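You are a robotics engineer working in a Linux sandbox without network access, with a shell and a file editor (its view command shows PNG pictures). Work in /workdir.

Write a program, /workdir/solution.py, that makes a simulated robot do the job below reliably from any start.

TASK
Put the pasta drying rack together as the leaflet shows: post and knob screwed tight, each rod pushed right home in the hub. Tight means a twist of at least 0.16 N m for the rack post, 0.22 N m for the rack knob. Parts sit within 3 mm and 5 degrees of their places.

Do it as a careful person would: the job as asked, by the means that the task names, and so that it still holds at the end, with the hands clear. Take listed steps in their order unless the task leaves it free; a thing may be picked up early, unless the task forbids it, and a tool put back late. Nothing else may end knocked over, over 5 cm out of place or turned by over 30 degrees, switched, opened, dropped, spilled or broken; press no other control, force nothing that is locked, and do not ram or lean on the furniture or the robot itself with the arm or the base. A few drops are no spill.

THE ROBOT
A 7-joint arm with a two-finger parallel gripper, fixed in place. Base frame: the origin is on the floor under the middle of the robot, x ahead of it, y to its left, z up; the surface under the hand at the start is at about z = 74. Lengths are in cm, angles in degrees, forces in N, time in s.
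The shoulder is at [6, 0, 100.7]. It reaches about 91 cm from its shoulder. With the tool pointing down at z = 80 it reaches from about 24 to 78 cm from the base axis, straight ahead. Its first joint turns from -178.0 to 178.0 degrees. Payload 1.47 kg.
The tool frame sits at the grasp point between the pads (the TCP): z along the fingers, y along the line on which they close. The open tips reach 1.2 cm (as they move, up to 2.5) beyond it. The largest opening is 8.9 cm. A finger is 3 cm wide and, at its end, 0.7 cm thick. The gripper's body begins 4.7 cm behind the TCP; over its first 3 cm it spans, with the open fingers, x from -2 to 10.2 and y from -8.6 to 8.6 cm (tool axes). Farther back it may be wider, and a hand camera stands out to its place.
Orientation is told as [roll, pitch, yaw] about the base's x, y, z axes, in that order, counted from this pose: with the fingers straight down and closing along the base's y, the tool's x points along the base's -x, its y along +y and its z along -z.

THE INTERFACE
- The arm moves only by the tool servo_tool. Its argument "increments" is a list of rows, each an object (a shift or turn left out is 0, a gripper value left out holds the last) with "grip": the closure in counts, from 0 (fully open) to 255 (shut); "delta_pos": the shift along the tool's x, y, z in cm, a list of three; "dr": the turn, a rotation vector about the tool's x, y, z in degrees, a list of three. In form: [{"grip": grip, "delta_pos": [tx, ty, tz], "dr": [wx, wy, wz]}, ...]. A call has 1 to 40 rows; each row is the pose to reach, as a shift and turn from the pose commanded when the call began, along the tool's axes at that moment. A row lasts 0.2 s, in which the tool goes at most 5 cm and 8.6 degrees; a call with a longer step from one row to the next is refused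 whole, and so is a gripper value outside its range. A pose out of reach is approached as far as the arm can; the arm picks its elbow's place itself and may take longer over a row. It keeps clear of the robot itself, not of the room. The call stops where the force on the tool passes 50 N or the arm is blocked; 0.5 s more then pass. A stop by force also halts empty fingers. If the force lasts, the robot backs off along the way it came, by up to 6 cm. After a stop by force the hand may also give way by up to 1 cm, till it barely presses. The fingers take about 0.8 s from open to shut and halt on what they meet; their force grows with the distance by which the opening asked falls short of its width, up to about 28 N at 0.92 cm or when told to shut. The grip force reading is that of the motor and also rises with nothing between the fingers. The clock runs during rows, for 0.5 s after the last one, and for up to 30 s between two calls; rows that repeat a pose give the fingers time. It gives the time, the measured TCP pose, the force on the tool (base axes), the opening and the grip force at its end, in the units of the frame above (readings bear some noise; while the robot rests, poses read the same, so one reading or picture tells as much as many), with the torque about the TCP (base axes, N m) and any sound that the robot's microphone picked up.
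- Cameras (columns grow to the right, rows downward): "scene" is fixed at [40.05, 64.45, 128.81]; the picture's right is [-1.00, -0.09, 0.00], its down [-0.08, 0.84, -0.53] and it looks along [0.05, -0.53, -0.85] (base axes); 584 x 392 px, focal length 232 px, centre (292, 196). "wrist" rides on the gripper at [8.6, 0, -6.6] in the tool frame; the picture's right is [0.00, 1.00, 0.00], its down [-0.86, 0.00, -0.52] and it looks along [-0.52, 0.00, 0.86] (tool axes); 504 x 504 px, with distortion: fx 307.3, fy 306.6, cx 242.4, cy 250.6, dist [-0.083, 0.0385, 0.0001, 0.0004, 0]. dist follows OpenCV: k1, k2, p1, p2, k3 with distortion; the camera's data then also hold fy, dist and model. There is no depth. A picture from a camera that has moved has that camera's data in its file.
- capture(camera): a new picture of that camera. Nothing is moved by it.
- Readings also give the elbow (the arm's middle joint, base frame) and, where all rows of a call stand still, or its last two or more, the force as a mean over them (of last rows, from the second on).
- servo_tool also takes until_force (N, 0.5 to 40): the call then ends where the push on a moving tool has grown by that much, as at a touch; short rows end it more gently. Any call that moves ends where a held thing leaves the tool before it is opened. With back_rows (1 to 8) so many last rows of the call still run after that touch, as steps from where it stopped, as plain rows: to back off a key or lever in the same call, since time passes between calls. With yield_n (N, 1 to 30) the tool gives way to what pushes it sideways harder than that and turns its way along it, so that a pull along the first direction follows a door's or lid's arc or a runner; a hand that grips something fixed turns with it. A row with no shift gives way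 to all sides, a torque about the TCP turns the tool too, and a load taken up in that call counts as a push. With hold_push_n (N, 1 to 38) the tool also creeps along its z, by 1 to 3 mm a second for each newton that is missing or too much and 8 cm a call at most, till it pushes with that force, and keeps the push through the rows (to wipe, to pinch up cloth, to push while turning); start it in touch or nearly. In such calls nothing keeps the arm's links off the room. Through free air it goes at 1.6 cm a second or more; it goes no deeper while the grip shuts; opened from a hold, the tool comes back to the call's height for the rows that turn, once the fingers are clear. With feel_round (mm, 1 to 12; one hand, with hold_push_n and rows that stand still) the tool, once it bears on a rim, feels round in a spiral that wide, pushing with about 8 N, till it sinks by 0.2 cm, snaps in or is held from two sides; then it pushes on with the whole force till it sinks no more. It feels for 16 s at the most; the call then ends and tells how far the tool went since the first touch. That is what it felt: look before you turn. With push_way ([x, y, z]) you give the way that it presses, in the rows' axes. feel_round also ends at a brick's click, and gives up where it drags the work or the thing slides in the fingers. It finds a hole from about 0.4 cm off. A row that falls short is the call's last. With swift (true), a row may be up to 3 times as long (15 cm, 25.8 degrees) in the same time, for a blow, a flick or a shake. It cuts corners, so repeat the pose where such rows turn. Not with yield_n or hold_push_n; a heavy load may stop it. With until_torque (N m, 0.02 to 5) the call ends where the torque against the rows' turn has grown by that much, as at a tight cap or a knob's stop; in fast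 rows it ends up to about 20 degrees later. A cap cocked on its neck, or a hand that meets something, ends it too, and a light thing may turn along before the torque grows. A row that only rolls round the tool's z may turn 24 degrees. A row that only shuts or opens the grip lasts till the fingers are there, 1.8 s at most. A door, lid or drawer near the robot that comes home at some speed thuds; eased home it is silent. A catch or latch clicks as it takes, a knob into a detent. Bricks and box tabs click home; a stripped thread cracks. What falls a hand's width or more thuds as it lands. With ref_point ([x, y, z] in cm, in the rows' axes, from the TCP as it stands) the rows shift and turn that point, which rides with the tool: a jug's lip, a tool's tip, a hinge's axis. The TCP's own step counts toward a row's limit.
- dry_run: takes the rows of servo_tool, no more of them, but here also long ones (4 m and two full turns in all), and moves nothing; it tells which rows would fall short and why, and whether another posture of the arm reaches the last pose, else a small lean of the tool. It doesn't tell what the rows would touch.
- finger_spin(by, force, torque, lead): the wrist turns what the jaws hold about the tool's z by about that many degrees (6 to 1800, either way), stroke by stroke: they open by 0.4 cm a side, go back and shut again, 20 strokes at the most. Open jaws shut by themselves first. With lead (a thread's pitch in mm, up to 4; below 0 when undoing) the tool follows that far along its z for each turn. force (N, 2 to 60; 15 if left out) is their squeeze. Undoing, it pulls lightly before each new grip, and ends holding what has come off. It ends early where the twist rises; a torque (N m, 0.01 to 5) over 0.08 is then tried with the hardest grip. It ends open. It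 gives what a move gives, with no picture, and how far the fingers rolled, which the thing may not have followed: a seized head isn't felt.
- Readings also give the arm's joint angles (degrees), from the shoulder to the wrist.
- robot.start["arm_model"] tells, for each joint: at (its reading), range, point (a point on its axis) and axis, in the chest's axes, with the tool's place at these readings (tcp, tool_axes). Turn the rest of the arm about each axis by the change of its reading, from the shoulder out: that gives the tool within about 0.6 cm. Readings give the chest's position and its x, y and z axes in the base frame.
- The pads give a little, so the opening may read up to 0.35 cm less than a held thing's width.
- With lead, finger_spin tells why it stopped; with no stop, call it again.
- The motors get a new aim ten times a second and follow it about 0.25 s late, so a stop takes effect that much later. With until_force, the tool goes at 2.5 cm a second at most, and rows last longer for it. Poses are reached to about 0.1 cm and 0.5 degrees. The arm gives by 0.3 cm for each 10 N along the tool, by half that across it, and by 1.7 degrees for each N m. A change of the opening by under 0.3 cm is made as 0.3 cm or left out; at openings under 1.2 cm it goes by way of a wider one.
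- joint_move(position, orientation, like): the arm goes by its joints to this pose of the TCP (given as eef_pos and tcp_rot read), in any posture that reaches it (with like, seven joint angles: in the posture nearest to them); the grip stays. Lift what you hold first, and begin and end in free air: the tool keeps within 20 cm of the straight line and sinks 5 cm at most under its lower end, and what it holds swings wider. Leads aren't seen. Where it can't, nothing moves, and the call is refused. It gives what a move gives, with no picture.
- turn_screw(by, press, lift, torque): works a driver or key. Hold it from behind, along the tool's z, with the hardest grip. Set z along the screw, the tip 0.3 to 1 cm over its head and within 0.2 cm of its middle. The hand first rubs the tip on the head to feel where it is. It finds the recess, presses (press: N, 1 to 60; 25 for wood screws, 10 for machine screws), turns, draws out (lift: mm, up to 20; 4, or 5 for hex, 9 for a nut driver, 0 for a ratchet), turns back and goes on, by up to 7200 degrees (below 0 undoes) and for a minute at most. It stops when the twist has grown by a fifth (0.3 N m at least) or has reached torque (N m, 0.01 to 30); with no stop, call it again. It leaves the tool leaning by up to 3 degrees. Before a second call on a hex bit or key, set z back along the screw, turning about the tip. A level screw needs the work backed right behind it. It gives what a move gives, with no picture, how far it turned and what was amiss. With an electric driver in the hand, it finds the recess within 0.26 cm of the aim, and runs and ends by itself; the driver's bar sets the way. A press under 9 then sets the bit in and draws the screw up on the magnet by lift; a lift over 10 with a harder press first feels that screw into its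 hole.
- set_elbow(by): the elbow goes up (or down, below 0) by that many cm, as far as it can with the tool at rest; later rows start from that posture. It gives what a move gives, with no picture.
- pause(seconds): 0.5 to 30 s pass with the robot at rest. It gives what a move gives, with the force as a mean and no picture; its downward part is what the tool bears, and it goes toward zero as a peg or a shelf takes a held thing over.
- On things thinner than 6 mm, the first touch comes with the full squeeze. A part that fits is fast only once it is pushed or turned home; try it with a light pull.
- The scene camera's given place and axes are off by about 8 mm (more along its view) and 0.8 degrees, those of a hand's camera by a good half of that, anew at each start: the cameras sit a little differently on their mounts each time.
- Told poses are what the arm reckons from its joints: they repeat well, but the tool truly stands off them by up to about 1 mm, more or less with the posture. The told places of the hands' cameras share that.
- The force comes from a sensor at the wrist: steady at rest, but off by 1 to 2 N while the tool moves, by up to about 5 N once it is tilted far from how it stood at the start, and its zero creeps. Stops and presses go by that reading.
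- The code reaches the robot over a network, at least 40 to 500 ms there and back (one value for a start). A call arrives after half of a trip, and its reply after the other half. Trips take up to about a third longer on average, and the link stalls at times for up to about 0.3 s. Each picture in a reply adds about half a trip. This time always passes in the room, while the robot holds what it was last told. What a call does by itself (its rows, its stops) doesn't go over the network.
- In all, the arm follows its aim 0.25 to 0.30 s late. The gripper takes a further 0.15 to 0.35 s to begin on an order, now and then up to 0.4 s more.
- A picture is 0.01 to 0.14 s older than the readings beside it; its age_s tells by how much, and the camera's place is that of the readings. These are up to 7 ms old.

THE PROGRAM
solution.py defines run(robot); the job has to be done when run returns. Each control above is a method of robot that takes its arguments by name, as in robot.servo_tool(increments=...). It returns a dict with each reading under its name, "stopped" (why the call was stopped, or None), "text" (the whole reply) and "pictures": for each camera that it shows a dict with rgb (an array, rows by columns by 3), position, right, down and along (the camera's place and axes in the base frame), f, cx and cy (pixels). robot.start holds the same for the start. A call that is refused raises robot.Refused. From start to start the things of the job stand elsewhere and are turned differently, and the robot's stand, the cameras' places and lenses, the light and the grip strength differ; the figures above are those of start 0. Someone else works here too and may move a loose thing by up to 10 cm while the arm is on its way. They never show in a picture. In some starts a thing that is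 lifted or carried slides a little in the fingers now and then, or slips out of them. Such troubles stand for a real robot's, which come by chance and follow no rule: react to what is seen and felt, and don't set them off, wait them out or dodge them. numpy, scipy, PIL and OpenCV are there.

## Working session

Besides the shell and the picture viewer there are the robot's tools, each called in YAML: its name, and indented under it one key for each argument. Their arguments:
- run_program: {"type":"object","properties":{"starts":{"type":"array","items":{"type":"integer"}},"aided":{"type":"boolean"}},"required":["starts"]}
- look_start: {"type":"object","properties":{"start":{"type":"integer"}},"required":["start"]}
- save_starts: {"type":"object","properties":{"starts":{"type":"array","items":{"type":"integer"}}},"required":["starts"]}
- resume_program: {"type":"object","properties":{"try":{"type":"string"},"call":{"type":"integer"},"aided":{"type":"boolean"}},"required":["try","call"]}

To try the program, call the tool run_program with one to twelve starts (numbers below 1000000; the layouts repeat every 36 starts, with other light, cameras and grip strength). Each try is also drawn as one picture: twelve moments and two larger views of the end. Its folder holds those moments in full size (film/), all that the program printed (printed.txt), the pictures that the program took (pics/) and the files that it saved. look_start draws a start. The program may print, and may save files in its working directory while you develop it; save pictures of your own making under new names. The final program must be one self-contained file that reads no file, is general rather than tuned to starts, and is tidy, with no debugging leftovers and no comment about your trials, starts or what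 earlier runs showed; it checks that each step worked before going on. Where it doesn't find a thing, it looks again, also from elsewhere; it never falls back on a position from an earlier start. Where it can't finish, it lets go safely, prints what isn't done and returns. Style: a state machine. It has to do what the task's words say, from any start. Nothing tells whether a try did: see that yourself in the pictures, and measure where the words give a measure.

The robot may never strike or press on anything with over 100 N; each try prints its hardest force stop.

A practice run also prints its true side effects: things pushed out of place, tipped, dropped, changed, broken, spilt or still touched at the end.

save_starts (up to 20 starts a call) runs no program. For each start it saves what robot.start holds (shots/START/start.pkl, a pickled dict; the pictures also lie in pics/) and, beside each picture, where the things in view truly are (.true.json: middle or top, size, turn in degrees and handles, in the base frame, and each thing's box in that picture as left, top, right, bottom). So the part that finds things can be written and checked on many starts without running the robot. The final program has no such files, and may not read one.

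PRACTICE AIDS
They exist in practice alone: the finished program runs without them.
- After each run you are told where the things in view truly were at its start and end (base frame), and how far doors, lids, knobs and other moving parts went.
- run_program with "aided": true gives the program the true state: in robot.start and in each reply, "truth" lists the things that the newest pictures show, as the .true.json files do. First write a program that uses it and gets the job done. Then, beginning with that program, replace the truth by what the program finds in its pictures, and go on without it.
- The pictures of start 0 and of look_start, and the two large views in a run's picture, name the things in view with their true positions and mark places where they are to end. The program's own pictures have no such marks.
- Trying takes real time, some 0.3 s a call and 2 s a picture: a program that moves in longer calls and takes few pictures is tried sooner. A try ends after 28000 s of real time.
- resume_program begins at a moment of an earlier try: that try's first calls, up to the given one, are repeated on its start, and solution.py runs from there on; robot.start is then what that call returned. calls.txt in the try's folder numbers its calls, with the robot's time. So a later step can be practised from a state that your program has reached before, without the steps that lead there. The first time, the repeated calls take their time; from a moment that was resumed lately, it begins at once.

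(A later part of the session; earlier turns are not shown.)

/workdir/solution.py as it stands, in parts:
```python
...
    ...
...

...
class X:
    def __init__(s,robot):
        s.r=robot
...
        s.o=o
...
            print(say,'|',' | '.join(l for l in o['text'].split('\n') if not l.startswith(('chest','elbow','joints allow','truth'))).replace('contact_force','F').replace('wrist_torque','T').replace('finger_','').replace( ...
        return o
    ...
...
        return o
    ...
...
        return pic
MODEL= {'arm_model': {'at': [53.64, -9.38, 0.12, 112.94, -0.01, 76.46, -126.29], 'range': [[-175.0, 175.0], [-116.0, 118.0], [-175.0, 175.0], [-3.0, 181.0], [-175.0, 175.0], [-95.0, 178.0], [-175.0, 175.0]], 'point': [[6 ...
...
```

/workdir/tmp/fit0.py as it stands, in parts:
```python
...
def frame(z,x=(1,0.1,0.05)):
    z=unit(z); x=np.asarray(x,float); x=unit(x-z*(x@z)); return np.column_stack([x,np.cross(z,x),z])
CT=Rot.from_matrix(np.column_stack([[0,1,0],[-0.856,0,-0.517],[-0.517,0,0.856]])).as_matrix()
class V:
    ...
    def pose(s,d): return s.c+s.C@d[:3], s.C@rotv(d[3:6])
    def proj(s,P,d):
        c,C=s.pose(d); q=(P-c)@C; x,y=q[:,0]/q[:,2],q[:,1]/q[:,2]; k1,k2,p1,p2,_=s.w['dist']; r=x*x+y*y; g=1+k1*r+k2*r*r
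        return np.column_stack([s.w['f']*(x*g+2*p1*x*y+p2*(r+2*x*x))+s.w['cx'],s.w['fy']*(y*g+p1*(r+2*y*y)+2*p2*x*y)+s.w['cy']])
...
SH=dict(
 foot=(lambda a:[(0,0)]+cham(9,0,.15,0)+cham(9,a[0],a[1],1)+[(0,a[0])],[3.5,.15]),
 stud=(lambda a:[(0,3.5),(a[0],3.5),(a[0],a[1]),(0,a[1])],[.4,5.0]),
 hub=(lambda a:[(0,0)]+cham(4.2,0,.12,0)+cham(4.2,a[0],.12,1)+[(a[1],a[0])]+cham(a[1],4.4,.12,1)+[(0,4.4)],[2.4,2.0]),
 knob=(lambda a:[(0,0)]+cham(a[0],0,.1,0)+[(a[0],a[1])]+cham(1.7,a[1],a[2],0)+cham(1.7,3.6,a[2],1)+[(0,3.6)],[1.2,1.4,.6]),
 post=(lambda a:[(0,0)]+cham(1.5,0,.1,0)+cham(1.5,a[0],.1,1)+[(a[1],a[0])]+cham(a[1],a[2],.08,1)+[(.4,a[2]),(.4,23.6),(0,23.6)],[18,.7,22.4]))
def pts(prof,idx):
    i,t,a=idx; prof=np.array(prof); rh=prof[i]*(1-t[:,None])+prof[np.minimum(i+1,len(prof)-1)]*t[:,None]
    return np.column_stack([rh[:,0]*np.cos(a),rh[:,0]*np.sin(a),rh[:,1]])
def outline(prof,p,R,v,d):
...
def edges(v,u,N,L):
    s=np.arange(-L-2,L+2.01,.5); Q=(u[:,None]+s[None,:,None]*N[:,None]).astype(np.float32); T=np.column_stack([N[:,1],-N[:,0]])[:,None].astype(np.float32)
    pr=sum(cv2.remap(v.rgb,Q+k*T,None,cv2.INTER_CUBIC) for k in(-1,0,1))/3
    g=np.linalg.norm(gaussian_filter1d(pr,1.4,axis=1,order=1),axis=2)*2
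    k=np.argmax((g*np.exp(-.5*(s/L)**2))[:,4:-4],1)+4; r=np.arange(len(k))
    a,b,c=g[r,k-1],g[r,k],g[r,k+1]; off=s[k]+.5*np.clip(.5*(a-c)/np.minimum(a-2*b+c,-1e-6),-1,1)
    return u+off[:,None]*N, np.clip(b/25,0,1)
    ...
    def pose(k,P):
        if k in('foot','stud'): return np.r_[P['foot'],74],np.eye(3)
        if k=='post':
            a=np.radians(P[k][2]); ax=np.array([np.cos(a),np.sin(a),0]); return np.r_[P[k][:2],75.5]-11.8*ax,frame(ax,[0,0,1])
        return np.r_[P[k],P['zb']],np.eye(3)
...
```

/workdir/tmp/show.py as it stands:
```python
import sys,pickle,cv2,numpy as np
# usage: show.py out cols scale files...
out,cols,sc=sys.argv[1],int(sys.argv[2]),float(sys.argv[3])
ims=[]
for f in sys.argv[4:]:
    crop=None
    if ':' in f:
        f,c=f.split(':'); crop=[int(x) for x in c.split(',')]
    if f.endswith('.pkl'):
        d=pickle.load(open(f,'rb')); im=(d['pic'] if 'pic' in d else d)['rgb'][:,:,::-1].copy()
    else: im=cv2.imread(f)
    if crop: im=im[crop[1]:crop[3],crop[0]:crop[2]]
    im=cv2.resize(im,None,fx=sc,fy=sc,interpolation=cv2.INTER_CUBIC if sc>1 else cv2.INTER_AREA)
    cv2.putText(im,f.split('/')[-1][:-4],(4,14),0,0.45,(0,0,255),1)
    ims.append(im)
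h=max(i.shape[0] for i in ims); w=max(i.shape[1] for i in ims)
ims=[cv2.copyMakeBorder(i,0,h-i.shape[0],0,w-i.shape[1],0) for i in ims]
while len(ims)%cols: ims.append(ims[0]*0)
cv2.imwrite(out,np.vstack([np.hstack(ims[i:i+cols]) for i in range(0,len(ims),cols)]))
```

View /workdir/tmp/a.png

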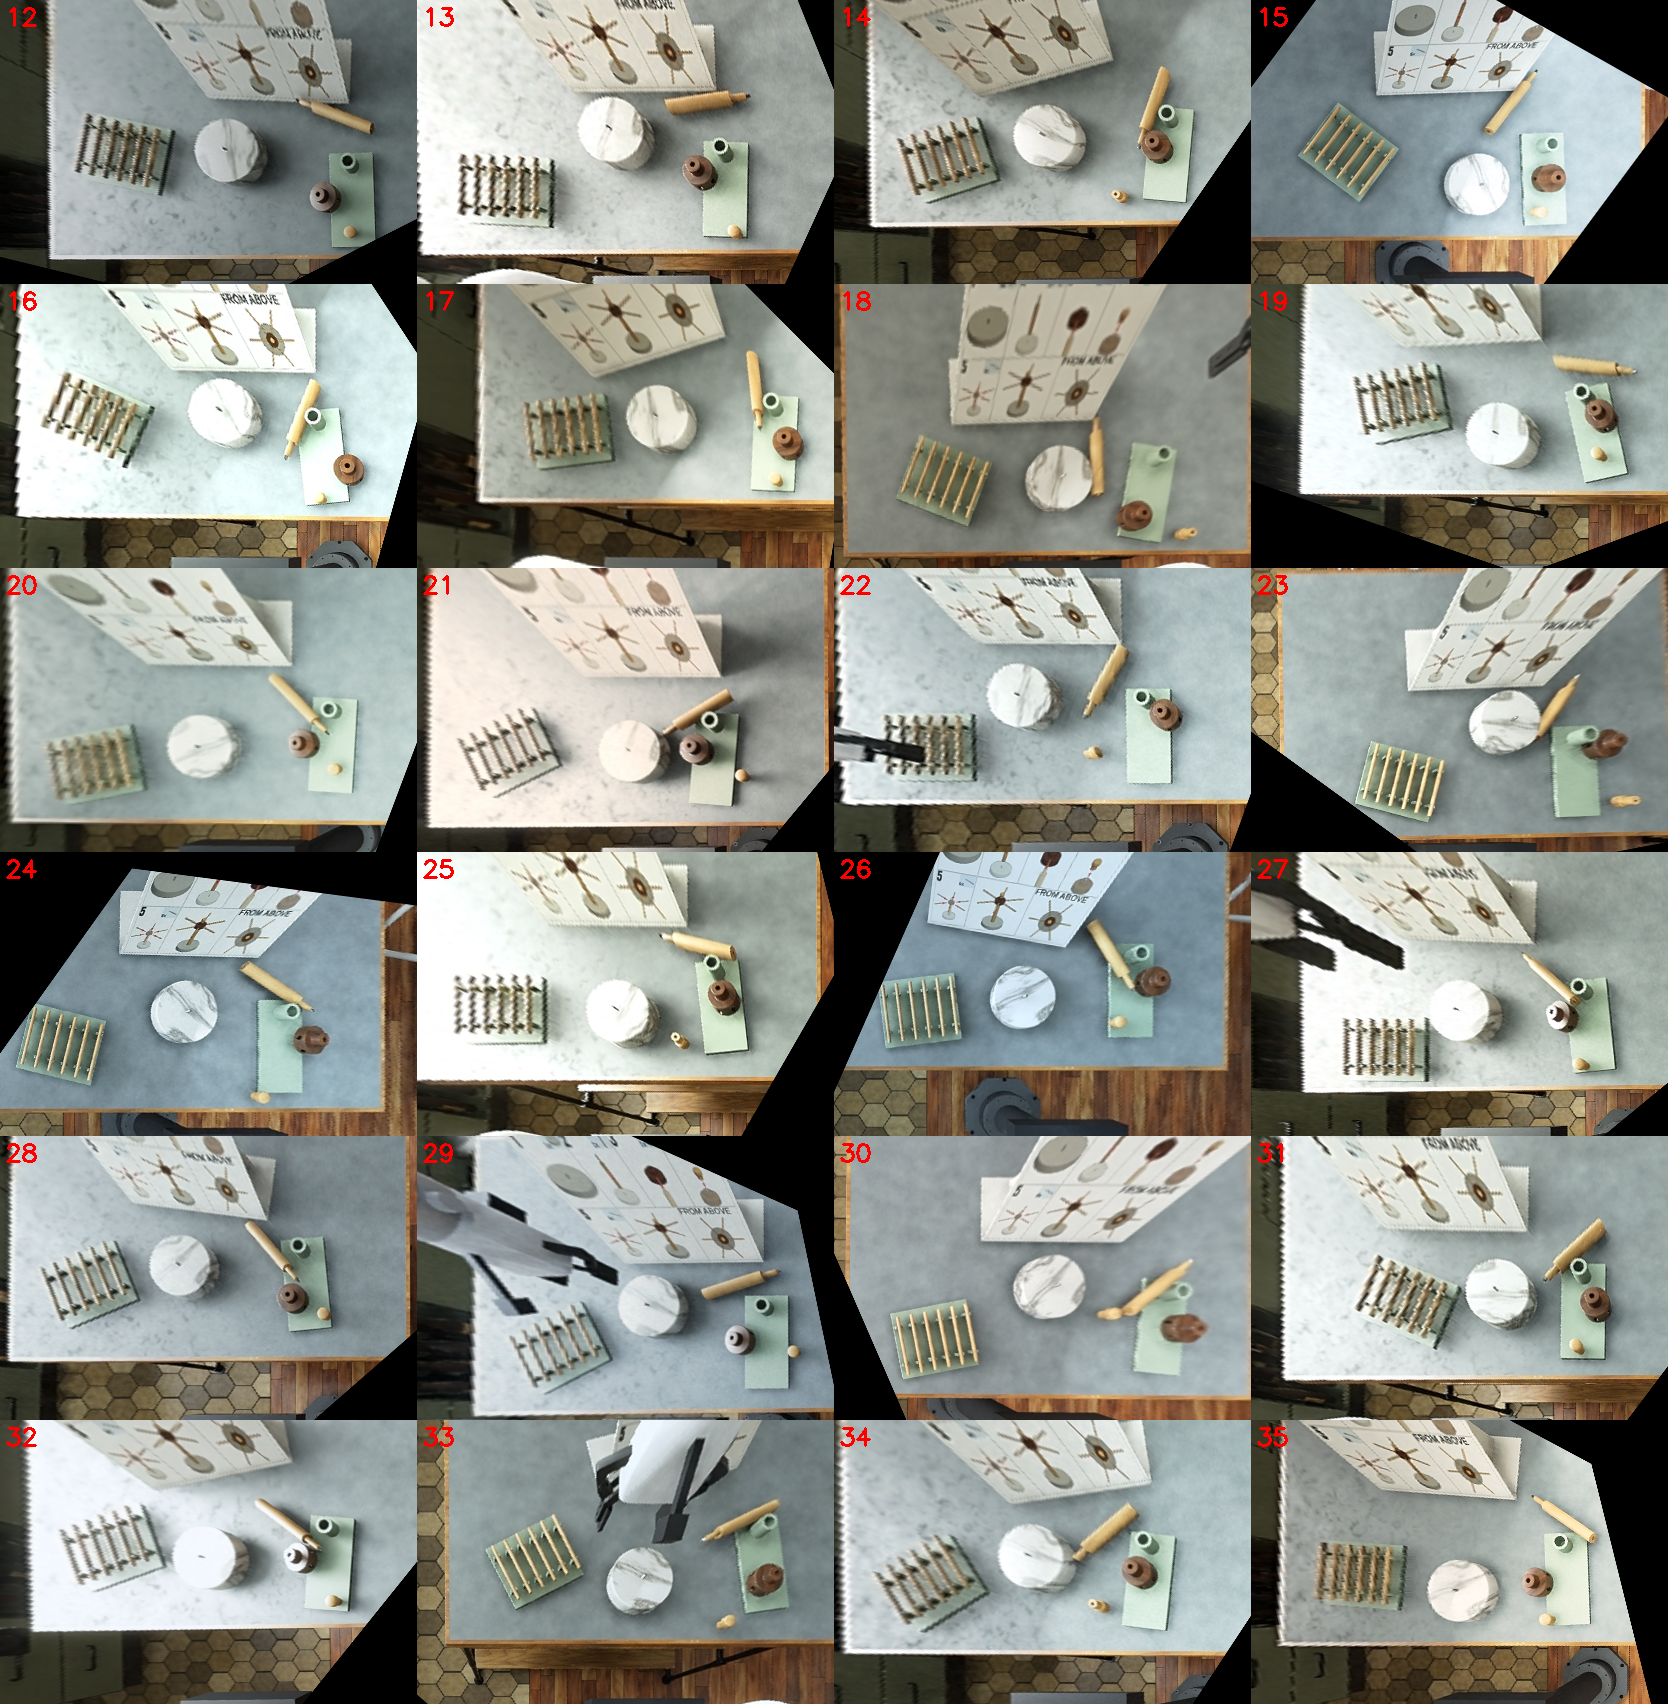

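```bash
cd /workdir
cat > src/a_geom.py <<'E'
import cv2
import numpy as np
from scipy.ndimage import gaussian_filter1d
from scipy.spatial.transform import Rotation

UP = np.array([0.0, 0.0, 1.0])
TOOL_DOWN = np.diag([-1.0, 1.0, -1.0])


def unit(v):
    v = np.asarray(v, float)
    return v / np.maximum(np.linalg.norm(v, axis=-1, keepdims=True), 1e-12)


def norm(v):
    return np.linalg.norm(v, axis=-1)


def heading(degrees):
    a = np.radians(degrees)
    return np.stack([np.cos(a), np.sin(a), 0 * a], axis=-1)


def bearing(v):
    return float(np.degrees(np.arctan2(v[1], v[0])))


def angle_between(a, b):
    return float(np.degrees(np.arccos(np.clip(unit(a) @ unit(b), -1, 1))))


def rotation(vector):
    return Rotation.from_rotvec(np.array(vector, float), degrees=True).as_matrix()


def rotation_vector(matrix):
    return Rotation.from_matrix(matrix).as_rotvec(degrees=True)


def swing(a, b):
    """The least rotation that takes direction a to direction b."""
    return rotation(unit(np.cross(a, b)) * angle_between(a, b))


def axes(z, x=(1.0, 0.13, 0.07)):
    """Axes with the given z and with x as near to the given one as can be."""
    z, x = unit(z), np.asarray(x, float)
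    x = unit(x - z * (x @ z))
    return np.column_stack([x, np.cross(z, x), z])


class Pose:
    """A place p with axes R."""

    def __init__(self, p=(0, 0, 0), R=np.eye(3)):
        self.p, self.R = np.array(p, float), np.array(R, float)
        self.x, self.y, self.z = self.R.T

    def __matmul__(self, other):
        return Pose(self.p + self.R @ other.p, self.R @ other.R)

    def __call__(self, points):
        return np.asarray(points, float) @ self.R.T + self.p

    def local(self, points):
        return (np.asarray(points, float) - self.p) @ self.R

    def inverse(self):
        return Pose(-self.p @ self.R, self.R.T)

    def shifted(self, shift):
        return Pose(self.p + shift, self.R)

    def turned(self, R, about=None):
        about = self.p if about is None else about
        return Pose(about + R @ (self.p - about), R @ self.R)

    def gap_to(self, other):
        return norm(other.p - self.p), norm(rotation_vector(self.R.T @ other.R))

    def steps_to(self, other, shift, turn):
        """Poses along the straight way to other, at most shift and turn apart."""
        w = rotation_vector(self.R.T @ other.R)
        n = max(1, int(np.ceil(max(norm(other.p - self.p) / shift, norm(w) / turn))))
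        return [Pose(self.p + (other.p - self.p) * k / n, self.R @ rotation(w * k / n))
                for k in range(1, n + 1)]


class Kinematics:
    """Forward and inverse kinematics of the arm, for many postures at once."""

    def __init__(self, start):
        model = start["arm_model"]
        chest = np.array(start["chest position"], float)
        self.at = np.array(model["at"], float)
        self.low, self.high = np.array(model["range"], float).T
        self.points = np.array(model["point"], float) + chest
        self.axes = unit(model["axis"])
        self.tcp = np.array(model["tcp"], float) + chest
        self.tool = Rotation.from_matrix(np.array(model["tool_axes"], float).T).as_matrix()
        self.cross = np.array([np.cross(a, np.eye(3)).T for a in self.axes])
        self.shoulder = self.points[1]

    def forward(self, q):
        """Tool places, tool axes, joint points and joint axes for postures q."""
        turn = np.radians(np.atleast_2d(q) - self.at)[:, :, None, None]
        R = np.tile(np.eye(3), (len(turn), 1, 1))
        t = np.zeros((len(turn), 3))
        points, directions = [], []
        for j, K in enumerate(self.cross):
            points.append(R @ self.points[j] + t)
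            directions.append(R @ self.axes[j])
            R = R @ (np.eye(3) + np.sin(turn[:, j]) * K + (1 - np.cos(turn[:, j])) * (K @ K))
            t = points[-1] - R @ self.points[j]
        return R @ self.tcp + t, R @ self.tool, np.stack(points, 1), np.stack(directions, 1)

    def inverse(self, p, R, seeds, rounds=40, margin=4.0):
        """Postures near the seeds that reach the poses (p, R), and which of them do."""
        q = np.array(seeds, float)
        ease = np.array([1, 1, 0.35, 1, 1, 1, 1.0])
        reached = np.zeros(len(q), bool)
        for _ in range(rounds):
            todo = np.flatnonzero(~reached)
            if not len(todo):
                break
            at, facing, points, directions = self.forward(q[todo])
            twist = Rotation.from_matrix(R[todo] @ facing.transpose(0, 2, 1)).as_rotvec()
            error = np.hstack([(p[todo] - at) / 30, twist])
            reached[todo] = norm(error) < 1e-3
            J = np.concatenate([np.cross(directions, at[:, None] - points) / 30, directions], 2)
            J = J.transpose(0, 2, 1) * ease
            damping = (1e-4 + 0.05 * (error ** 2).sum(1))[:, None, None] * np.eye(6)
            Jt = J.transpose(0, 2, 1)
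            step = (Jt @ np.linalg.solve(J @ Jt + damping, error[:, :, None]))[:, :, 0] * ease
            step /= np.maximum(1, np.abs(step).max(1, keepdims=True) / 0.5)
            q[todo] = np.clip(q[todo] + np.degrees(step), self.low + margin, self.high - margin)
        return q, reached
E
cat > src/ex_arm.py <<'E'
import pickle,time
class X:
    def __init__(s,robot):
        s.r=robot
        st=robot.start if 'arm_model' in robot.start else MODEL
        print('model in start:', 'arm_model' in robot.start)
        s.k=Kinematics(st); s.truth=None
        s.take(robot.start if 'eef_pos' in robot.start else robot.pause(seconds=0.5)); s.aim=s.pose
    def take(s,o,say=None):
        s.o=o
        s.pose=Pose(o['eef_pos'],Rotation.from_euler('xyz',o['tcp_rot'],degrees=True).as_matrix()@TOOL_DOWN); s.q=np.array(o['joint angles'])
        if say or o['stopped']:
            print(say,'|',' | '.join(l for l in o['text'].split('\n') if not l.startswith(('chest','elbow','joints allow','truth'))).replace('contact_force','F').replace('wrist_torque','T').replace('finger_','').replace('joint angles','q'))
        return o
    def solve(s,P):
        az=bearing(P.p-s.k.shoulder)
        seeds=np.array([[az,10,0,100,a,b,c] for a,b in((0,70),(0,-40),(80,60),(-80,60),(150,60),(-150,60)) for c in(-120,0,120)],float)
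        q,ok=s.k.inverse(np.tile(P.p,(len(seeds),1)),np.tile(P.R,(len(seeds),1,1)),seeds)
        q=q[ok]; 
        if not len(q): return None
        return q[np.argmin(abs(q[:,2])*2+abs(q[:,4])*.5+abs(q[:,6])*.2)]
    def jm(s,P,say=None,q=None):
        q=s.solve(P) if q is None else q
        o=s.take(s.r.joint_move(position=P.p.tolist(),orientation=Rotation.from_matrix(P.R@TOOL_DOWN).as_euler('xyz',degrees=True).tolist(),like=q.tolist()),say)
        if say: print('   wanted',np.round(q,1))
        s.aim=P; return o
    def rows(s,poses,say=None,grip=None,**kw):
        inc=[dict(delta_pos=s.aim.local(P.p).tolist(),dr=rotation_vector(s.aim.R.T@P.R).tolist(),**({} if grip is None else {'grip':grip})) for P in poses]
        o=s.take(s.r.servo_tool(increments=inc,**kw),say)
        s.aim=poses[-1] if not(o['stopped'] or 'hold_push_n' in kw) else Pose(s.pose.p,poses[-1].R if poses[-1].gap_to(s.pose)[1]<1.5 else s.pose.R)
        return o
    def go(s,P,say=None,step=3,turn=8,**kw): return s.rows(s.aim.steps_to(P,step,turn),say,**kw)
    def grip(s,gap,say=None): return s.take(s.r.servo_tool(increments=[{'grip':int(np.clip(round((8.92-gap)/.0351),0,255))}]),say)
    def rest(s,say): return s.take(s.r.pause(seconds=0.5),say)
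    def shot(s,name=None,cam='wrist',show=()):
        o=s.r.capture(camera=cam); pic=o['pictures'][cam]; s.truth=o.get('truth')
        if name: pickle.dump(dict(pic=pic,p=s.pose.p,R=s.pose.R,aim=(s.aim.p,s.aim.R),q=s.q,gap=s.o['finger_gap'],truth=s.truth),open(name+'.pkl','wb'))
        for t in s.truth or []:
            if t['name'].split()[-1] in show: print('     ',t['name'],t['centre'],t['yaw'],t['tilt'],{k:v for k,v in t.items() if k not in('name','centre','yaw','tilt','size','foot_top_z')})
        return pic
E
python3 - <<'E' >> /workdir/src/ex_arm.py
import pickle
s=pickle.load(open('/workdir/shots/0/start.pkl','rb'))
print('MODEL=',{k:s[k] for k in('arm_model','chest position')})
E
cat > src/ex2.py <<'E'
def down(p,yaw,tilt=0):
    h=heading(yaw); z=-UP*np.cos(np.radians(tilt))+h*np.sin(np.radians(tilt))
    return Pose(p,axes(z,h+UP*.01*np.sign(tilt)))
def run(robot):
    a=X(robot); F=np.array([44.8,6.3,74])
    a.jm(down(F+[0,0,26],0),'jm')
    i=0
    for yaw,h,t in((0,26,0),(90,16,0),(160,12,0),(0,12,0),(-90,12,0),(-150,16,20),(0,14,30),(40,16,-20)):
        a.jm(down(F+[0,0,h],yaw,t),'jm' if i<3 else None); a.shot(f'cal{i}'); i+=1
    a.jm(down(F+[0,0,14],0)); a.shot('st0')
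    for k in range(1,9):
        a.go(a.aim.shifted(np.array([.03,.03,.03])*(1 if k<5 else -1))); a.shot(f'st{k}')
    a.rest(None); a.shot('st9')
    a.go(a.aim.shifted([5,-10,5])); a.shot('st10'); a.rest(None); a.shot('st11')
    a.jm(down([62,-5,92],-150)); a.shot('post0')
    a.jm(down([52,44,90],150)); a.shot('rods0')
    a.jm(down([52,44,90],-30)); a.shot('rods1')
    a.jm(down([45,10,118],0,40),'high'); a.shot('high0')
    a.jm(down([45,-18,118],0,35),'high'); a.shot('high1')
    a.jm(down([42,38,118],0,35),'high'); a.shot('high2')
E
cat src/a_geom.py src/ex_arm.py src/ex2.py > solution.py
python3 - <<'E'
import sys; sys.path.insert(0,'/workdir')
import pickle,numpy as np
from solution import *
k=Kinematics(pickle.load(open('/workdir/shots/0/start.pkl','rb')))
for s in (1,4,5,18,23,32):
    st=pickle.load(open(f'/workdir/shots/{s}/start.pkl','rb')); m=st['arm_model']
    p,R,_,_=k.forward(m['at']); print(p.round(2),st['eef_pos'],m['tcp'],np.round(R[0].T-m['tool_axes'],4).ravel())
p,R,P,D=k.forward([0]*7); print(p,R.round(2),P.round(2),D.round(2))
E
```

```text
[[45.78 -7.19 99.47]] [45.78, -7.18, 99.49] [45.78, -7.19, -1.2] [ 0.     -0.0001  0.0001 -0.0001 -0.      0.0001 -0.0002  0.0001  0.    ]
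[[ 46.3  -14.19 103.33]] [46.3, -14.17, 103.34] [46.29, -14.18, 2.64] [ 0.     -0.0002 -0.     -0.0002 -0.     -0.0001  0.     -0.      0.    ]
[[ 38.85  -4.85 108.35]] [38.86, -4.85, 108.39] [38.85, -4.85, 7.68] [ 0.     -0.0003  0.0002 -0.0003 -0.      0.0001 -0.0002  0.0001  0.    ]
[[ 40.84  -1.55 109.32]] [40.84, -1.54, 109.32] [40.84, -1.55, 8.64] [ 0.     -0.0002  0.0001 -0.0002 -0.     -0.0001 -0.0001 -0.0001  0.    ]
[[ 44.88 -11.3  103.83]] [44.89, -11.27, 103.85] [44.88, -11.29, 3.15] [ 0.     -0.0001  0.0002 -0.0001 -0.      0.     -0.0002 -0.      0.    ]
[[ 38.37  -7.99 108.72]] [38.36, -7.96, 108.75] [38.36, -7.98, 8.04] [ 0.     -0.0001 -0.     -0.0001 -0.     -0.      0.0001 -0.      0.    ]
[[-4.10872458e+00 -8.17538959e-03  1.88898321e+02]] [[[-1.  0.  0.]
  [-0. -1.  0.]
  [ 0.  0.  1.]]] [[[ 6.0100e+00 -1.0000e-02  1.0068e+02]
  [ 6.0100e+00 -1.0000e-02  1.0068e+02]
  [ 6.0100e+00 -1.0000e-02  1.2998e+02]
  [ 1.1260e+01 -1.0000e-02  1.2998e+02]
  [ 3.5000e+00 -1.0000e-02  1.6422e+02]
  [ 3.5000e+00 -1.0000e-02  1.6422e+02]
  [-4.1100e+00 -1.0000e-02  1.7392e+02]]] [[[ 0.  0.  1.]
  [-0.  1.  0.]
  [-0.  0.  1.]
  [-0.  1. -0.]
  [-0.  0.  1.]
  [-0.  1. -0.]
  [ 0.  0.  1.]]]
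```

run_program:
  starts: [15]
  aided: true

```text
start 15: the program ran to its end; ended at 56 s after 53 calls; force stops 0; side effects: none; picture: runs/005_start15/film.png
truly, at the start (base frame, cm): marble foot middle [44.8, 6.3, 76.5], turned -68.0 degrees; rack hub middle [46.6, -15.3, 77.1], turned -87.0 degrees; drying rod middle [60.5, 52.3, 76.6], turned 53.0 degrees; drying rod middle [58.1, 49.1, 76.6], turned 53.0 degrees; drying rod middle [55.7, 45.9, 76.6], turned 53.0 degrees; drying rod middle [53.3, 42.7, 76.6], turned 53.0 degrees; drying rod middle [50.9, 39.5, 76.6], turned 53.0 degrees; drying rod middle [48.5, 36.3, 76.6], turned 53.0 degrees; rack post middle [70.1, -5.0, 75.5], turned -128.0 degrees; rack knob middle [36.6, -11.9, 76.7], turned 115.0 degrees
truly, at the end (base frame, cm): marble foot middle [44.8, 6.3, 76.5], turned -68.0 degrees; rack hub middle [46.6, -15.3, 77.1], turned -87.0 degrees; drying rod middle [60.5, 52.3, 76.6], turned 53.0 degrees; drying rod middle [58.1, 49.1, 76.6], turned 53.0 degrees; drying rod middle [55.7, 45.9, 76.6], turned 53.0 degrees; drying rod middle [53.3, 42.7, 76.6], turned 53.0 degrees; drying rod middle [50.9, 39.5, 76.6], turned 53.0 degrees; drying rod middle [48.5, 36.3, 76.6], turned 53.0 degrees; rack post middle [70.1, -5.0, 75.5], turned -128.0 degrees; rack knob middle [36.6, -11.9, 76.7], turned 115.0 degrees
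model in start: True
jm | time_s: 3.2 | eef_pos: [44.78, 6.27, 99.99] | tcp_rot: [-0.2, 0.0, 180.0] | F: [0.3, 0.3, -0.2] | T: [-0.05, 0.04, 0.0] | gap: 8.88 | force: 0.1 | q: [9.6, -15.9, -0.4, 127.9, 0.1, 68.0, 9.2]
   wanted [  9.2 -15.8   0.  127.8   0.   68.    9.2]
jm | time_s: 4.0 | eef_pos: [44.78, 6.3, 100.01] | tcp_rot: [-0.2, 0.0, -179.9] | F: [0.3, 0.4, -0.1] | T: [-0.07, 0.05, 0.0] | gap: 8.88 | force: 0.1 | q: [9.6, -15.9, -0.4, 127.9, 0.0, 68.0, 9.1]
   wanted [  9.2 -15.8   0.  127.8   0.   68.    9.2]
jm | time_s: 6.6 | eef_pos: [44.83, 6.27, 90.02] | tcp_rot: [0.1, 0.0, -89.9] | F: [-0.3, 0.5, 0.0] | T: [-0.06, -0.05, -0.01] | gap: 8.88 | force: 0.1 | q: [14.1, -9.6, -4.8, 139.0, -1.1, 50.5, -80.1]
   wanted [ 9.50e+00 -9.50e+00 -3.00e-01  1.39e+02 -1.00e-01  5.06e+01 -8.07e+01]
jm | time_s: 8.8 | eef_pos: [44.81, 6.29, 85.97] | tcp_rot: [-0.1, 0.0, -19.9] | F: [-0.1, 0.0, -0.1] | T: [0.0, -0.01, 0.0] | gap: 8.88 | force: 0.1 | q: [13.5, -5.1, -4.2, 141.9, -0.6, 43.2, -150.4]
   wanted [   9.    -5.1    0.2  141.9    0.    43.2 -150.8]
high | time_s: 51.4 | eef_pos: [44.94, 9.98, 118.01] | tcp_rot: [-0.2, 39.9, -179.9] | F: [0.4, 0.6, 0.0] | T: [-0.07, 0.04, -0.07] | gap: 8.88 | force: 0.1 | q: [19.1, -41.5, 0.7, 133.8, -15.4, 50.5, 25.4]
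   wanted [ 2.000e+01 -4.140e+01  1.000e-01  1.336e+02 -1.650e+01  5.070e+01
  2.640e+01]
high | time_s: 53.5 | eef_pos: [45.02, -18.08, 118.02] | tcp_rot: [-0.2, 35.2, 179.8] | F: [0.0, 0.4, -0.1] | T: [-0.05, -0.02, -0.05] | gap: 8.88 | force: 0.1 | q: [-31.0, -31.0, -1.7, 123.4, 20.4, 58.7, -38.7]
   wanted [-32.6 -30.9  -0.4 123.3  21.1  59.1 -39.4]
high | time_s: 56.4 | eef_pos: [42.01, 38.04, 117.98] | tcp_rot: [0.0, 34.9, -180.0] | F: [-0.1, 0.1, -0.4] | T: [-0.01, -0.03, -0.02] | gap: 8.88 | force: 0.1 | q: [54.0, -6.3, 4.0, 99.3, -30.7, 69.8, 64.5]
   wanted [ 58.4  -6.4  -0.1  99.3 -31.3  70.   64.8]
```

```bash
cd /workdir && cat > tmp/an5.py <<'E'
import sys; sys.path[:0]=['/workdir','/workdir/tmp']
import pickle,numpy as np
np.set_printoptions(precision=3,suppress=True,linewidth=200)
from solution import Pose,rotation_vector
import fit0
from fit0 import *
for n in [f'cal{i}' for i in range(8)]+[f'st{i}' for i in range(12)]+['post0','rods0','high0']:
    d=pickle.load(open(f'runs/005_start15/{n}.pkl','rb')); w=d['pic']; aim=Pose(*d['aim'])
    C=Rot.from_matrix(np.column_stack([w['right'],w['down'],w['along']])).as_matrix()
    Rt=C@CT.T
    print(n,'cam in aim',aim.local(w['position']),rotation_vector(aim.R.T@Rt),' tcp via cam',w['position']-Rt@[8.6,0,-6.55]-aim.p,'read-aim',d['p']-aim.p,rotation_vector(aim.R.T@d['R']))
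E
python3 tmp/an5.py; cd runs/005_start15; python3 /workdir/tmp/show.py /workdir/tmp/a.png 3 1 post0.pkl rods0.pkl rods1.pkl high0.pkl high1.pkl high2.pkl
```

```text
cal0 cam in aim [ 8.56  0.04 -6.56] [ 0.156  0.054 -0.071]  tcp via cam [-0.034 -0.033  0.002] read-aim [-0.02  0.    0.01] [ 0.2 -0.  -0.1]
cal1 cam in aim [ 8.58 -0.11 -6.57] [-0.184 -0.021 -0.126]  tcp via cam [-0.07  -0.022  0.023] read-aim [ 0.03 -0.03  0.02] [-0.1  0.  -0.1]
cal2 cam in aim [ 8.704 -0.061 -6.53 ] [ 0.085 -0.027 -0.003]  tcp via cam [-0.119 -0.031 -0.016] read-aim [ 0.01 -0.01 -0.03] [ 0.1 -0.  -0.1]
cal3 cam in aim [ 8.56  0.1  -6.55] [-0.024  0.198  0.243]  tcp via cam [-0.017 -0.066 -0.03 ] read-aim [ 0.02 -0.04 -0.02] [-0.   0.1  0.2]
cal4 cam in aim [ 8.66  0.06 -6.51] [-0.09   0.113 -0.12 ]  tcp via cam [-0.088 -0.073 -0.057] read-aim [ 0.02  0.01 -0.03] [-0.1  0.1 -0.1]
cal5 cam in aim [ 8.702 -0.038 -6.559] [-0.095 -0.106 -0.069]  tcp via cam [-0.057 -0.053  0.055] read-aim [ 0.03 -0.03  0.06] [-0.166 -0.1   -0.094]
cal6 cam in aim [ 8.537  0.07  -6.607] [ 0.095 -0.107  0.043]  tcp via cam [-0.101 -0.053  0.025] read-aim [-0.02 -0.04  0.04] [ 0.1 -0.2  0. ]
cal7 cam in aim [ 8.599 -0.052 -6.578] [-0.163  0.107  0.125]  tcp via cam [-0.022  0.049  0.007] read-aim [0.01 0.05 0.02] [-0.066  0.1    0.094]
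st0 cam in aim [ 8.59  0.09 -6.58] [ 0.197 -0.01   0.312]  tcp via cam [-0.011 -0.021  0.032] read-aim [0.03 0.   0.06] [ 0.2   -0.099  0.3  ]
st1 cam in aim [ 8.59  0.07 -6.54] [ 0.184 -0.038  0.172]  tcp via cam [-0.014 -0.023 -0.004] read-aim [-0.02 -0.01  0.02] [ 0.2 -0.1  0.1]
st2 cam in aim [ 8.56  0.1  -6.51] [ 0.178 -0.046  0.167]  tcp via cam [-0.045 -0.054 -0.033] read-aim [-0.05 -0.04 -0.01] [ 0.2 -0.1  0.1]
st3 cam in aim [ 8.56  0.06 -6.57] [ 0.171 -0.046  0.149]  tcp via cam [-0.045 -0.018  0.027] read-aim [-0.05  0.01  0.02] [ 0.2 -0.1  0.1]
st4 cam in aim [ 8.54  0.1  -6.54] [ 0.173 -0.046  0.163]  tcp via cam [-0.065 -0.056 -0.003] read-aim [-0.06 -0.03  0.01] [ 0.2 -0.1  0.1]
st5 cam in aim [ 8.57  0.08 -6.57] [ 0.173 -0.054  0.166]  tcp via cam [-0.036 -0.035  0.028] read-aim [-0.03 -0.    0.03] [ 0.2 -0.1  0.1]
st6 cam in aim [ 8.61  0.05 -6.47] [ 0.186 -0.041  0.165]  tcp via cam [ 0.005 -0.004 -0.074] read-aim [ 0.03  0.04 -0.05] [ 0.2 -0.1  0.1]
st7 cam in aim [ 8.57  0.1  -6.52] [ 0.174 -0.033  0.173]  tcp via cam [-0.034 -0.054 -0.025] read-aim [-0.01 -0.03  0.  ] [ 0.2 -0.1  0.1]
st8 cam in aim [ 8.6   0.06 -6.54] [ 0.169 -0.046  0.159]  tcp via cam [-0.005 -0.017 -0.003] read-aim [0.01 0.   0.03] [ 0.2 -0.1  0.1]
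st9 cam in aim [ 8.6   0.06 -6.54] [ 0.169 -0.046  0.159]  tcp via cam [-0.005 -0.017 -0.003] read-aim [0.01 0.   0.03] [ 0.2 -0.1  0.1]
st10 cam in aim [ 8.54  0.09 -6.51] [ 0.246 -0.067  0.146]  tcp via cam [-0.068 -0.04  -0.03 ] read-aim [ 0.   -0.01  0.01] [ 0.3 -0.1  0.1]
st11 cam in aim [ 8.53  0.08 -6.51] [ 0.193 -0.018  0.149]  tcp via cam [-0.072 -0.036 -0.037] read-aim [-0.02 -0.02  0.01] [ 0.2 -0.1  0.1]
post0 cam in aim [ 8.685  0.037 -6.52 ] [-0.002  0.029  0.032]  tcp via cam [-0.093 -0.016 -0.034] read-aim [-0.02  0.04 -0.01] [0.  0.1 0. ]
rods0 cam in aim [ 8.733 -0.054 -6.55 ] [ 0.103 -0.058 -0.152]  tcp via cam [-0.131  0.026  0.009] read-aim [-0.01  0.04 -0.01] [ 0.1 -0.  -0.2]
high0 cam in aim [ 8.528  0.04  -6.616] [ 0.144 -0.056 -0.038]  tcp via cam [-0.108 -0.029  0.007] read-aim [-0.06 -0.02  0.01] [ 0.264 -0.1   -0.076]
```

View /workdir/tmp/a.png

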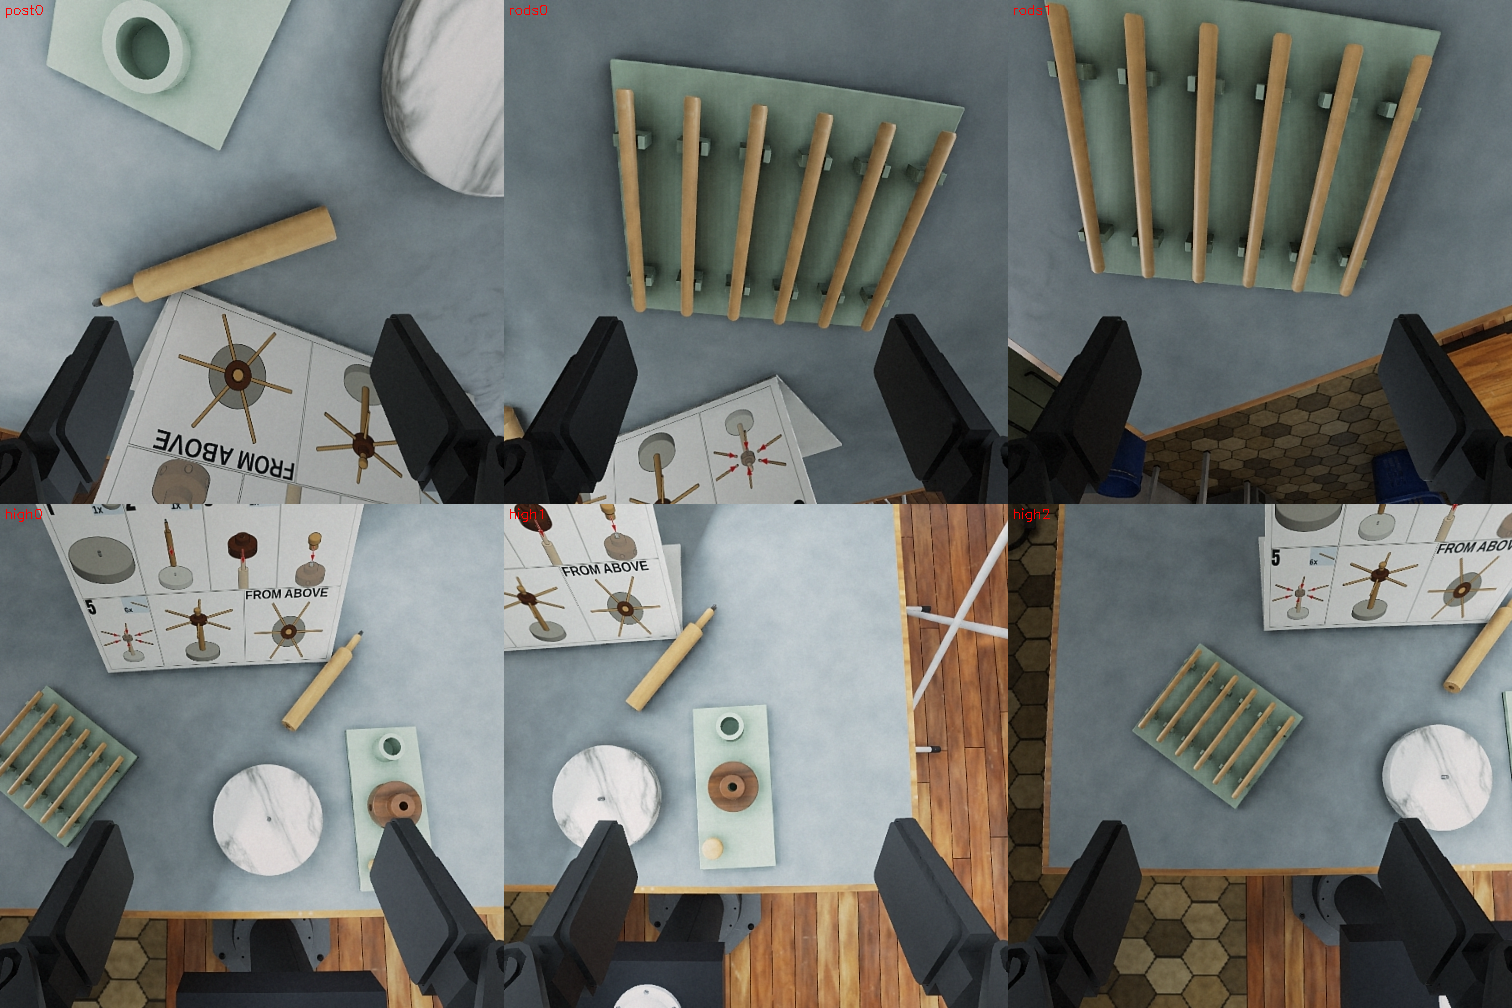

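```bash
cd /workdir && cat > tmp/an5b.py <<'E'
import sys; sys.path[:0]=['/workdir/tmp']
from fit0 import *
import warnings; warnings.simplefilter('ignore')
for mode in ('hyb','cam'):
    vs=[]
    for n in 'cal0 cal1 cal2 cal3 cal4 cal5 cal6 cal7 high0 high1 high2 post0 st11'.split():
        f='runs/005_start15/'+n+'.pkl'; v=V(f,'cam'); d=pickle.load(open(f,'rb'))
        if mode=='hyb': v.c=d['p']+v.C@CT.T@[8.6,0,-6.55]
        vs.append(v)
    SH['foot']=(SH['foot'][0],[3.5,.3]); SH['hub']=(SH['hub'][0],[2.55,2.]);SH['knob']=(SH['knob'][0],[1.2,1.3,.7])
    par=dict(d=np.zeros(6),foot=[44.8,6.3],hub=[46.6,-15.3],knob=[36.6,-11.9],post=[70.1,-5,-38],z=[0.],**{'s'+k:SH[k][1] for k in SH})
    keys=list(par); sp=np.cumsum([len(par[k]) for k in keys])[:-1]; x0=np.concatenate([par[k] for k in keys]); x=x0.copy()
    def un(x): return dict(zip(keys,np.split(x,sp)))
    def pose(k,P):
        if k in('foot','stud'): return np.r_[P['foot'],74+P['z']],np.eye(3)
        if k=='post':
            a=np.radians(P[k][2]); ax=np.array([np.cos(a),np.sin(a),0]); return np.r_[P[k][:2],75.5+P['z']]-11.8*ax,frame(ax,[0,0,1])
        return np.r_[P[k],74.9+P['z']],np.eye(3)
    for L in (12,8,5,3,2,2):
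        P=un(x); obs=[]
        for v in vs:
            for k in SH:
                idx,u,N=outline(SH[k][0](P['s'+k]),*pose(k,P),v,P['d'])
                if len(u)>3: obs.append((v,k,idx,N,*edges(v,u,N,L)))
        def res(x,split=False):
            P=un(x); out=[]
            for v,k,idx,N,e,w in obs:
                p,R=pose(k,P); out.append(w*((v.proj(pts(SH[k][0](P['s'+k]),idx)@R.T+p,P['d'])-e)*N).sum(1))
            return out if split else np.concatenate(out+[(x-x0)*.5])
        r=least_squares(res,x,loss='cauchy',f_scale=max(.5,L/5),max_nfev=15); x=r.x
    print(mode,np.median(abs(r.fun)),{k:np.round(v,3).tolist() for k,v in un(x).items()})
    print([(o[0].name[:-4],round(float(np.median(rr)),2),round(float(np.median(abs(rr))),2)) for o,rr in zip(obs,res(x,True)) if o[1]=='foot'])
E
time python3 tmp/an5b.py
```

```text
hyb 0.2486686878637322 {'d': [-0.286, 0.038, 0.274, 0.097, -0.105, 0.499], 'foot': [44.805, 6.343], 'hub': [46.62, -15.341], 'knob': [36.592, -11.904], 'post': [70.034, -5.001, -38.521], 'z': [-0.065], 'sfoot': [3.573, 0.279], 'sstud': [0.319, 4.982], 'shub': [2.556, 1.978], 'sknob': [1.205, 1.261, 0.725], 'spost': [18.024, 0.678, 22.213]}
[('cal0', 0.11, 0.37), ('cal1', -0.07, 0.18), ('cal2', 0.19, 0.27), ('cal3', 0.04, 0.11), ('cal4', -0.07, 0.12), ('cal5', 0.09, 0.26), ('cal6', -0.23, 0.34), ('cal7', 0.12, 0.2), ('high0', -0.02, 0.41), ('high1', -0.08, 0.6), ('high2', -0.0, 0.89), ('post0', 1.42, 1.42), ('st11', 0.04, 0.2)]
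cam 0.24309108467210375 {'d': [-0.298, 0.03, 0.353, 0.059, -0.063, 0.466], 'foot': [44.715, 6.307], 'hub': [46.552, -15.354], 'knob': [36.529, -11.932], 'post': [69.947, -5.013, -38.47], 'z': [-0.101], 'sfoot': [3.541, 0.282], 'sstud': [0.345, 4.883], 'shub': [2.526, 1.975], 'sknob': [1.211, 1.221, 0.754], 'spost': [18.032, 0.676, 22.239]}
[('cal0', 0.02, 0.31), ('cal1', -0.09, 0.15), ('cal2', 0.02, 0.33), ('cal3', 0.0, 0.13), ('cal4', 0.04, 0.14), ('cal5', 0.06, 0.59), ('cal6', -0.11, 0.21), ('cal7', 0.05, 0.19), ('high0', 0.02, 0.3), ('high1', 0.06, 0.37), ('high2', -0.06, 0.99), ('post0', 0.71, 0.71), ('st11', 0.19, 0.21)]
real	0m11.471s
user	0m19.053s
sys	0m0.179s
```

```bash
cd /workdir
cat > src/ex3.py <<'E'
def down(p,yaw,tilt=0):
    h=heading(yaw); z=-UP*np.cos(np.radians(tilt))+h*np.sin(np.radians(tilt))
    return Pose(p,axes(z,h))
def run(robot):
    a=X(robot); F=np.array([45.8,11.7,74])
    ax=unit(heading(-136)+UP*.052); n=unit(UP-ax*ax[2])
    post=Pose(np.array([58,-16.3,76.2])-11.8*ax,axes(ax,n))
    s,c=np.sin(np.radians(35)),np.cos(np.radians(35))
    z=np.array([-c,0,-s]); g=Pose(np.array([-.8,0,9.])-2.46*z,axes(z,[s,0,-c]))
    G=post@g
    a.grip(5)
    a.jm(G.shifted(UP*12),'jm'); a.shot('pre')
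    a.go(G.shifted(UP*3)); a.go(G,'down',until_force=6)
    a.shot('at'); a.grip(0,'shut'); a.shot('shut',show=['post'])
    a.go(G.shifted(UP*20)); a.rest('lifted'); a.shot('lifted',show=['post'])
    P=Pose(F+[0,0,5],axes(UP,heading(195)))@g
    a.jm(P.shifted(UP*14),'jm'); a.go(P.shifted(UP*.6)); a.rest('over'); a.shot('over',show=['post','foot'])
    a.go(P.shifted(-UP*1.8),'lower',step=.1,until_force=4); a.rest('rest'); a.shot('low',show=['post','foot'])
    print(P.p)
E
cat src/a_geom.py src/ex_arm.py src/ex3.py > solution.py
```

```text
(no output)
```

run_program:
  starts: [20]
  aided: true

```text
start 20: the program ran to its end; ended at 24 s after 18 calls; force stops 0; side effects: wj post is still touched; picture: runs/006_start20/film.png
truly, at the start (base frame, cm): marble foot middle [45.8, 11.7, 76.5], turned -160.0 degrees; rack hub middle [47.0, -16.8, 76.9], turned -108.0 degrees; drying rod middle [38.4, 54.0, 76.6], turned 102.0 degrees; drying rod middle [39.2, 50.1, 76.6], turned 102.0 degrees; drying rod middle [40.0, 46.2, 76.6], turned 102.0 degrees; drying rod middle [40.8, 42.3, 76.6], turned 102.0 degrees; drying rod middle [41.6, 38.4, 76.6], turned 102.0 degrees; drying rod middle [42.4, 34.4, 76.6], turned 102.0 degrees; rack post middle [58.0, -16.3, 76.2], turned 46.0 degrees; rack knob middle [39.7, -26.5, 76.7], turned 146.0 degrees; rod board middle [40.4, 44.3, 75.3], turned -78.0 degrees
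truly, at the end (base frame, cm): marble foot middle [45.8, 11.7, 76.5], turned -160.0 degrees; rack hub middle [47.0, -16.8, 76.9], turned -108.0 degrees; drying rod middle [38.4, 54.0, 76.6], turned 102.0 degrees; drying rod middle [39.2, 50.1, 76.6], turned 102.0 degrees; rack post middle [45.7, 11.7, 91.1], turned -164.0 degrees; rack knob middle [39.7, -26.5, 76.7], turned 146.0 degrees; pasta rack leaflet middle [80.0, 9.0, 87.3], turned -90.0 degrees; rod board middle [40.4, 44.3, 75.3], turned -78.0 degrees; hub board middle [46.8, -24.6, 75.9], turned -93.0 degrees
model in start: True
jm | time_s: 4.0 | eef_pos: [59.04, -15.4, 89.31] | tcp_rot: [0.1, 32.1, -135.9] | F: [0.2, -0.3, 0.2] | T: [0.03, 0.05, 0.05] | gap: 5.0 | force: 0.0 | q: [-24.6, 14.6, -0.5, 116.7, 44.3, 45.5, -100.2]
   wanted [-24.7  14.5  -0.3 116.9  44.2  45.4 -99.9]
down | time_s: 7.5 | eef_pos: [59.06, -15.29, 77.33] | tcp_rot: [0.0, 32.1, -135.9] | F: [0.1, -0.1, 0.2] | T: [0.01, 0.04, 0.02] | gap: 5.0 | force: 0.1 | q: [-26.6, 28.8, 3.6, 116.9, 55.7, 34.3, -114.8]
shut | time_s: 9.9 | eef_pos: [59.05, -15.3, 77.34] | tcp_rot: [0.0, 32.1, -135.9] | F: [0.2, -0.4, 0.2] | mean force: [0.23, -0.24, 0.09] | T: [0.0, 0.01, 0.03] | gap: 3.0 | force: 27.8 | q: [-26.6, 28.8, 3.6, 116.9, 55.7, 34.3, -114.9]
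      rack post [58.0, -16.2, 76.2] 56.0 87 {}
lifted | time_s: 13.5 | eef_pos: [59.02, -15.31, 97.39] | tcp_rot: [0.0, 32.1, -135.9] | F: [0.1, 0.0, -0.8] | mean force: [0.24, -0.03, -0.86] | T: [0.0, 0.04, 0.01] | gap: 3.0 | force: 28.2 | q: [-24.8, 8.1, -1.4, 112.1, 38.2, 54.6, -91.6]
      rack post [58.0, -16.3, 96.2] 56.0 87 {}
jm | time_s: 17.0 | eef_pos: [44.57, 11.37, 103.42] | tcp_rot: [-0.2, -54.9, 15.4] | F: [0.6, -0.1, -0.7] | T: [0.0, 0.16, 0.03] | gap: 3.0 | force: 27.5 | q: [15.3, -43.8, -1.7, 170.0, -12.5, -1.1, -169.3]
   wanted [  14.8  -43.7   -0.4  170.1   -9.4   -1.4 -171. ]
over | time_s: 19.9 | eef_pos: [44.64, 11.38, 90.01] | tcp_rot: [-0.1, -54.8, 15.3] | F: [0.0, -0.4, -0.9] | mean force: [-0.01, -0.36, -0.72] | T: [0.02, 0.07, 0.04] | gap: 3.0 | force: 27.8 | q: [-18.9, -7.4, 35.5, 176.0, -2.0, -44.8, -174.4]
      marble foot [45.8, 11.7, 76.5] -160.0 0 {}
      rack post [45.7, 11.7, 91.3] -164.0 0 {}
lower | time_s: 22.2 | eef_pos: [44.66, 11.35, 89.74] | tcp_rot: [-0.1, -54.8, 15.3] | F: [0.1, -0.4, -0.8] | T: [0.03, 0.1, 0.06] | gap: 3.0 | force: 27.3 | q: [-19.0, -6.2, 35.9, 175.9, -1.0, -45.7, -175.4] | out of reach, approached as far as the arm can: row 6 (row 6: the arm would meet the robot's body; short by 0.3 cm and 0.0 degrees)
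rest | time_s: 23.3 | eef_pos: [44.66, 11.35, 89.74] | tcp_rot: [-0.1, -54.8, 15.3] | F: [0.3, -0.2, -0.9] | mean force: [0.16, -0.26, -0.79] | T: [0.01, 0.1, 0.03] | gap: 3.0 | force: 27.9 | q: [-19.0, -6.2, 35.9, 175.9, -1.0, -45.7, -175.4]
      marble foot [45.8, 11.7, 76.5] -160.0 0 {}
      rack post [45.7, 11.7, 91.1] -164.0 0 {}
[44.62628998 11.38550535 89.41099803]
```

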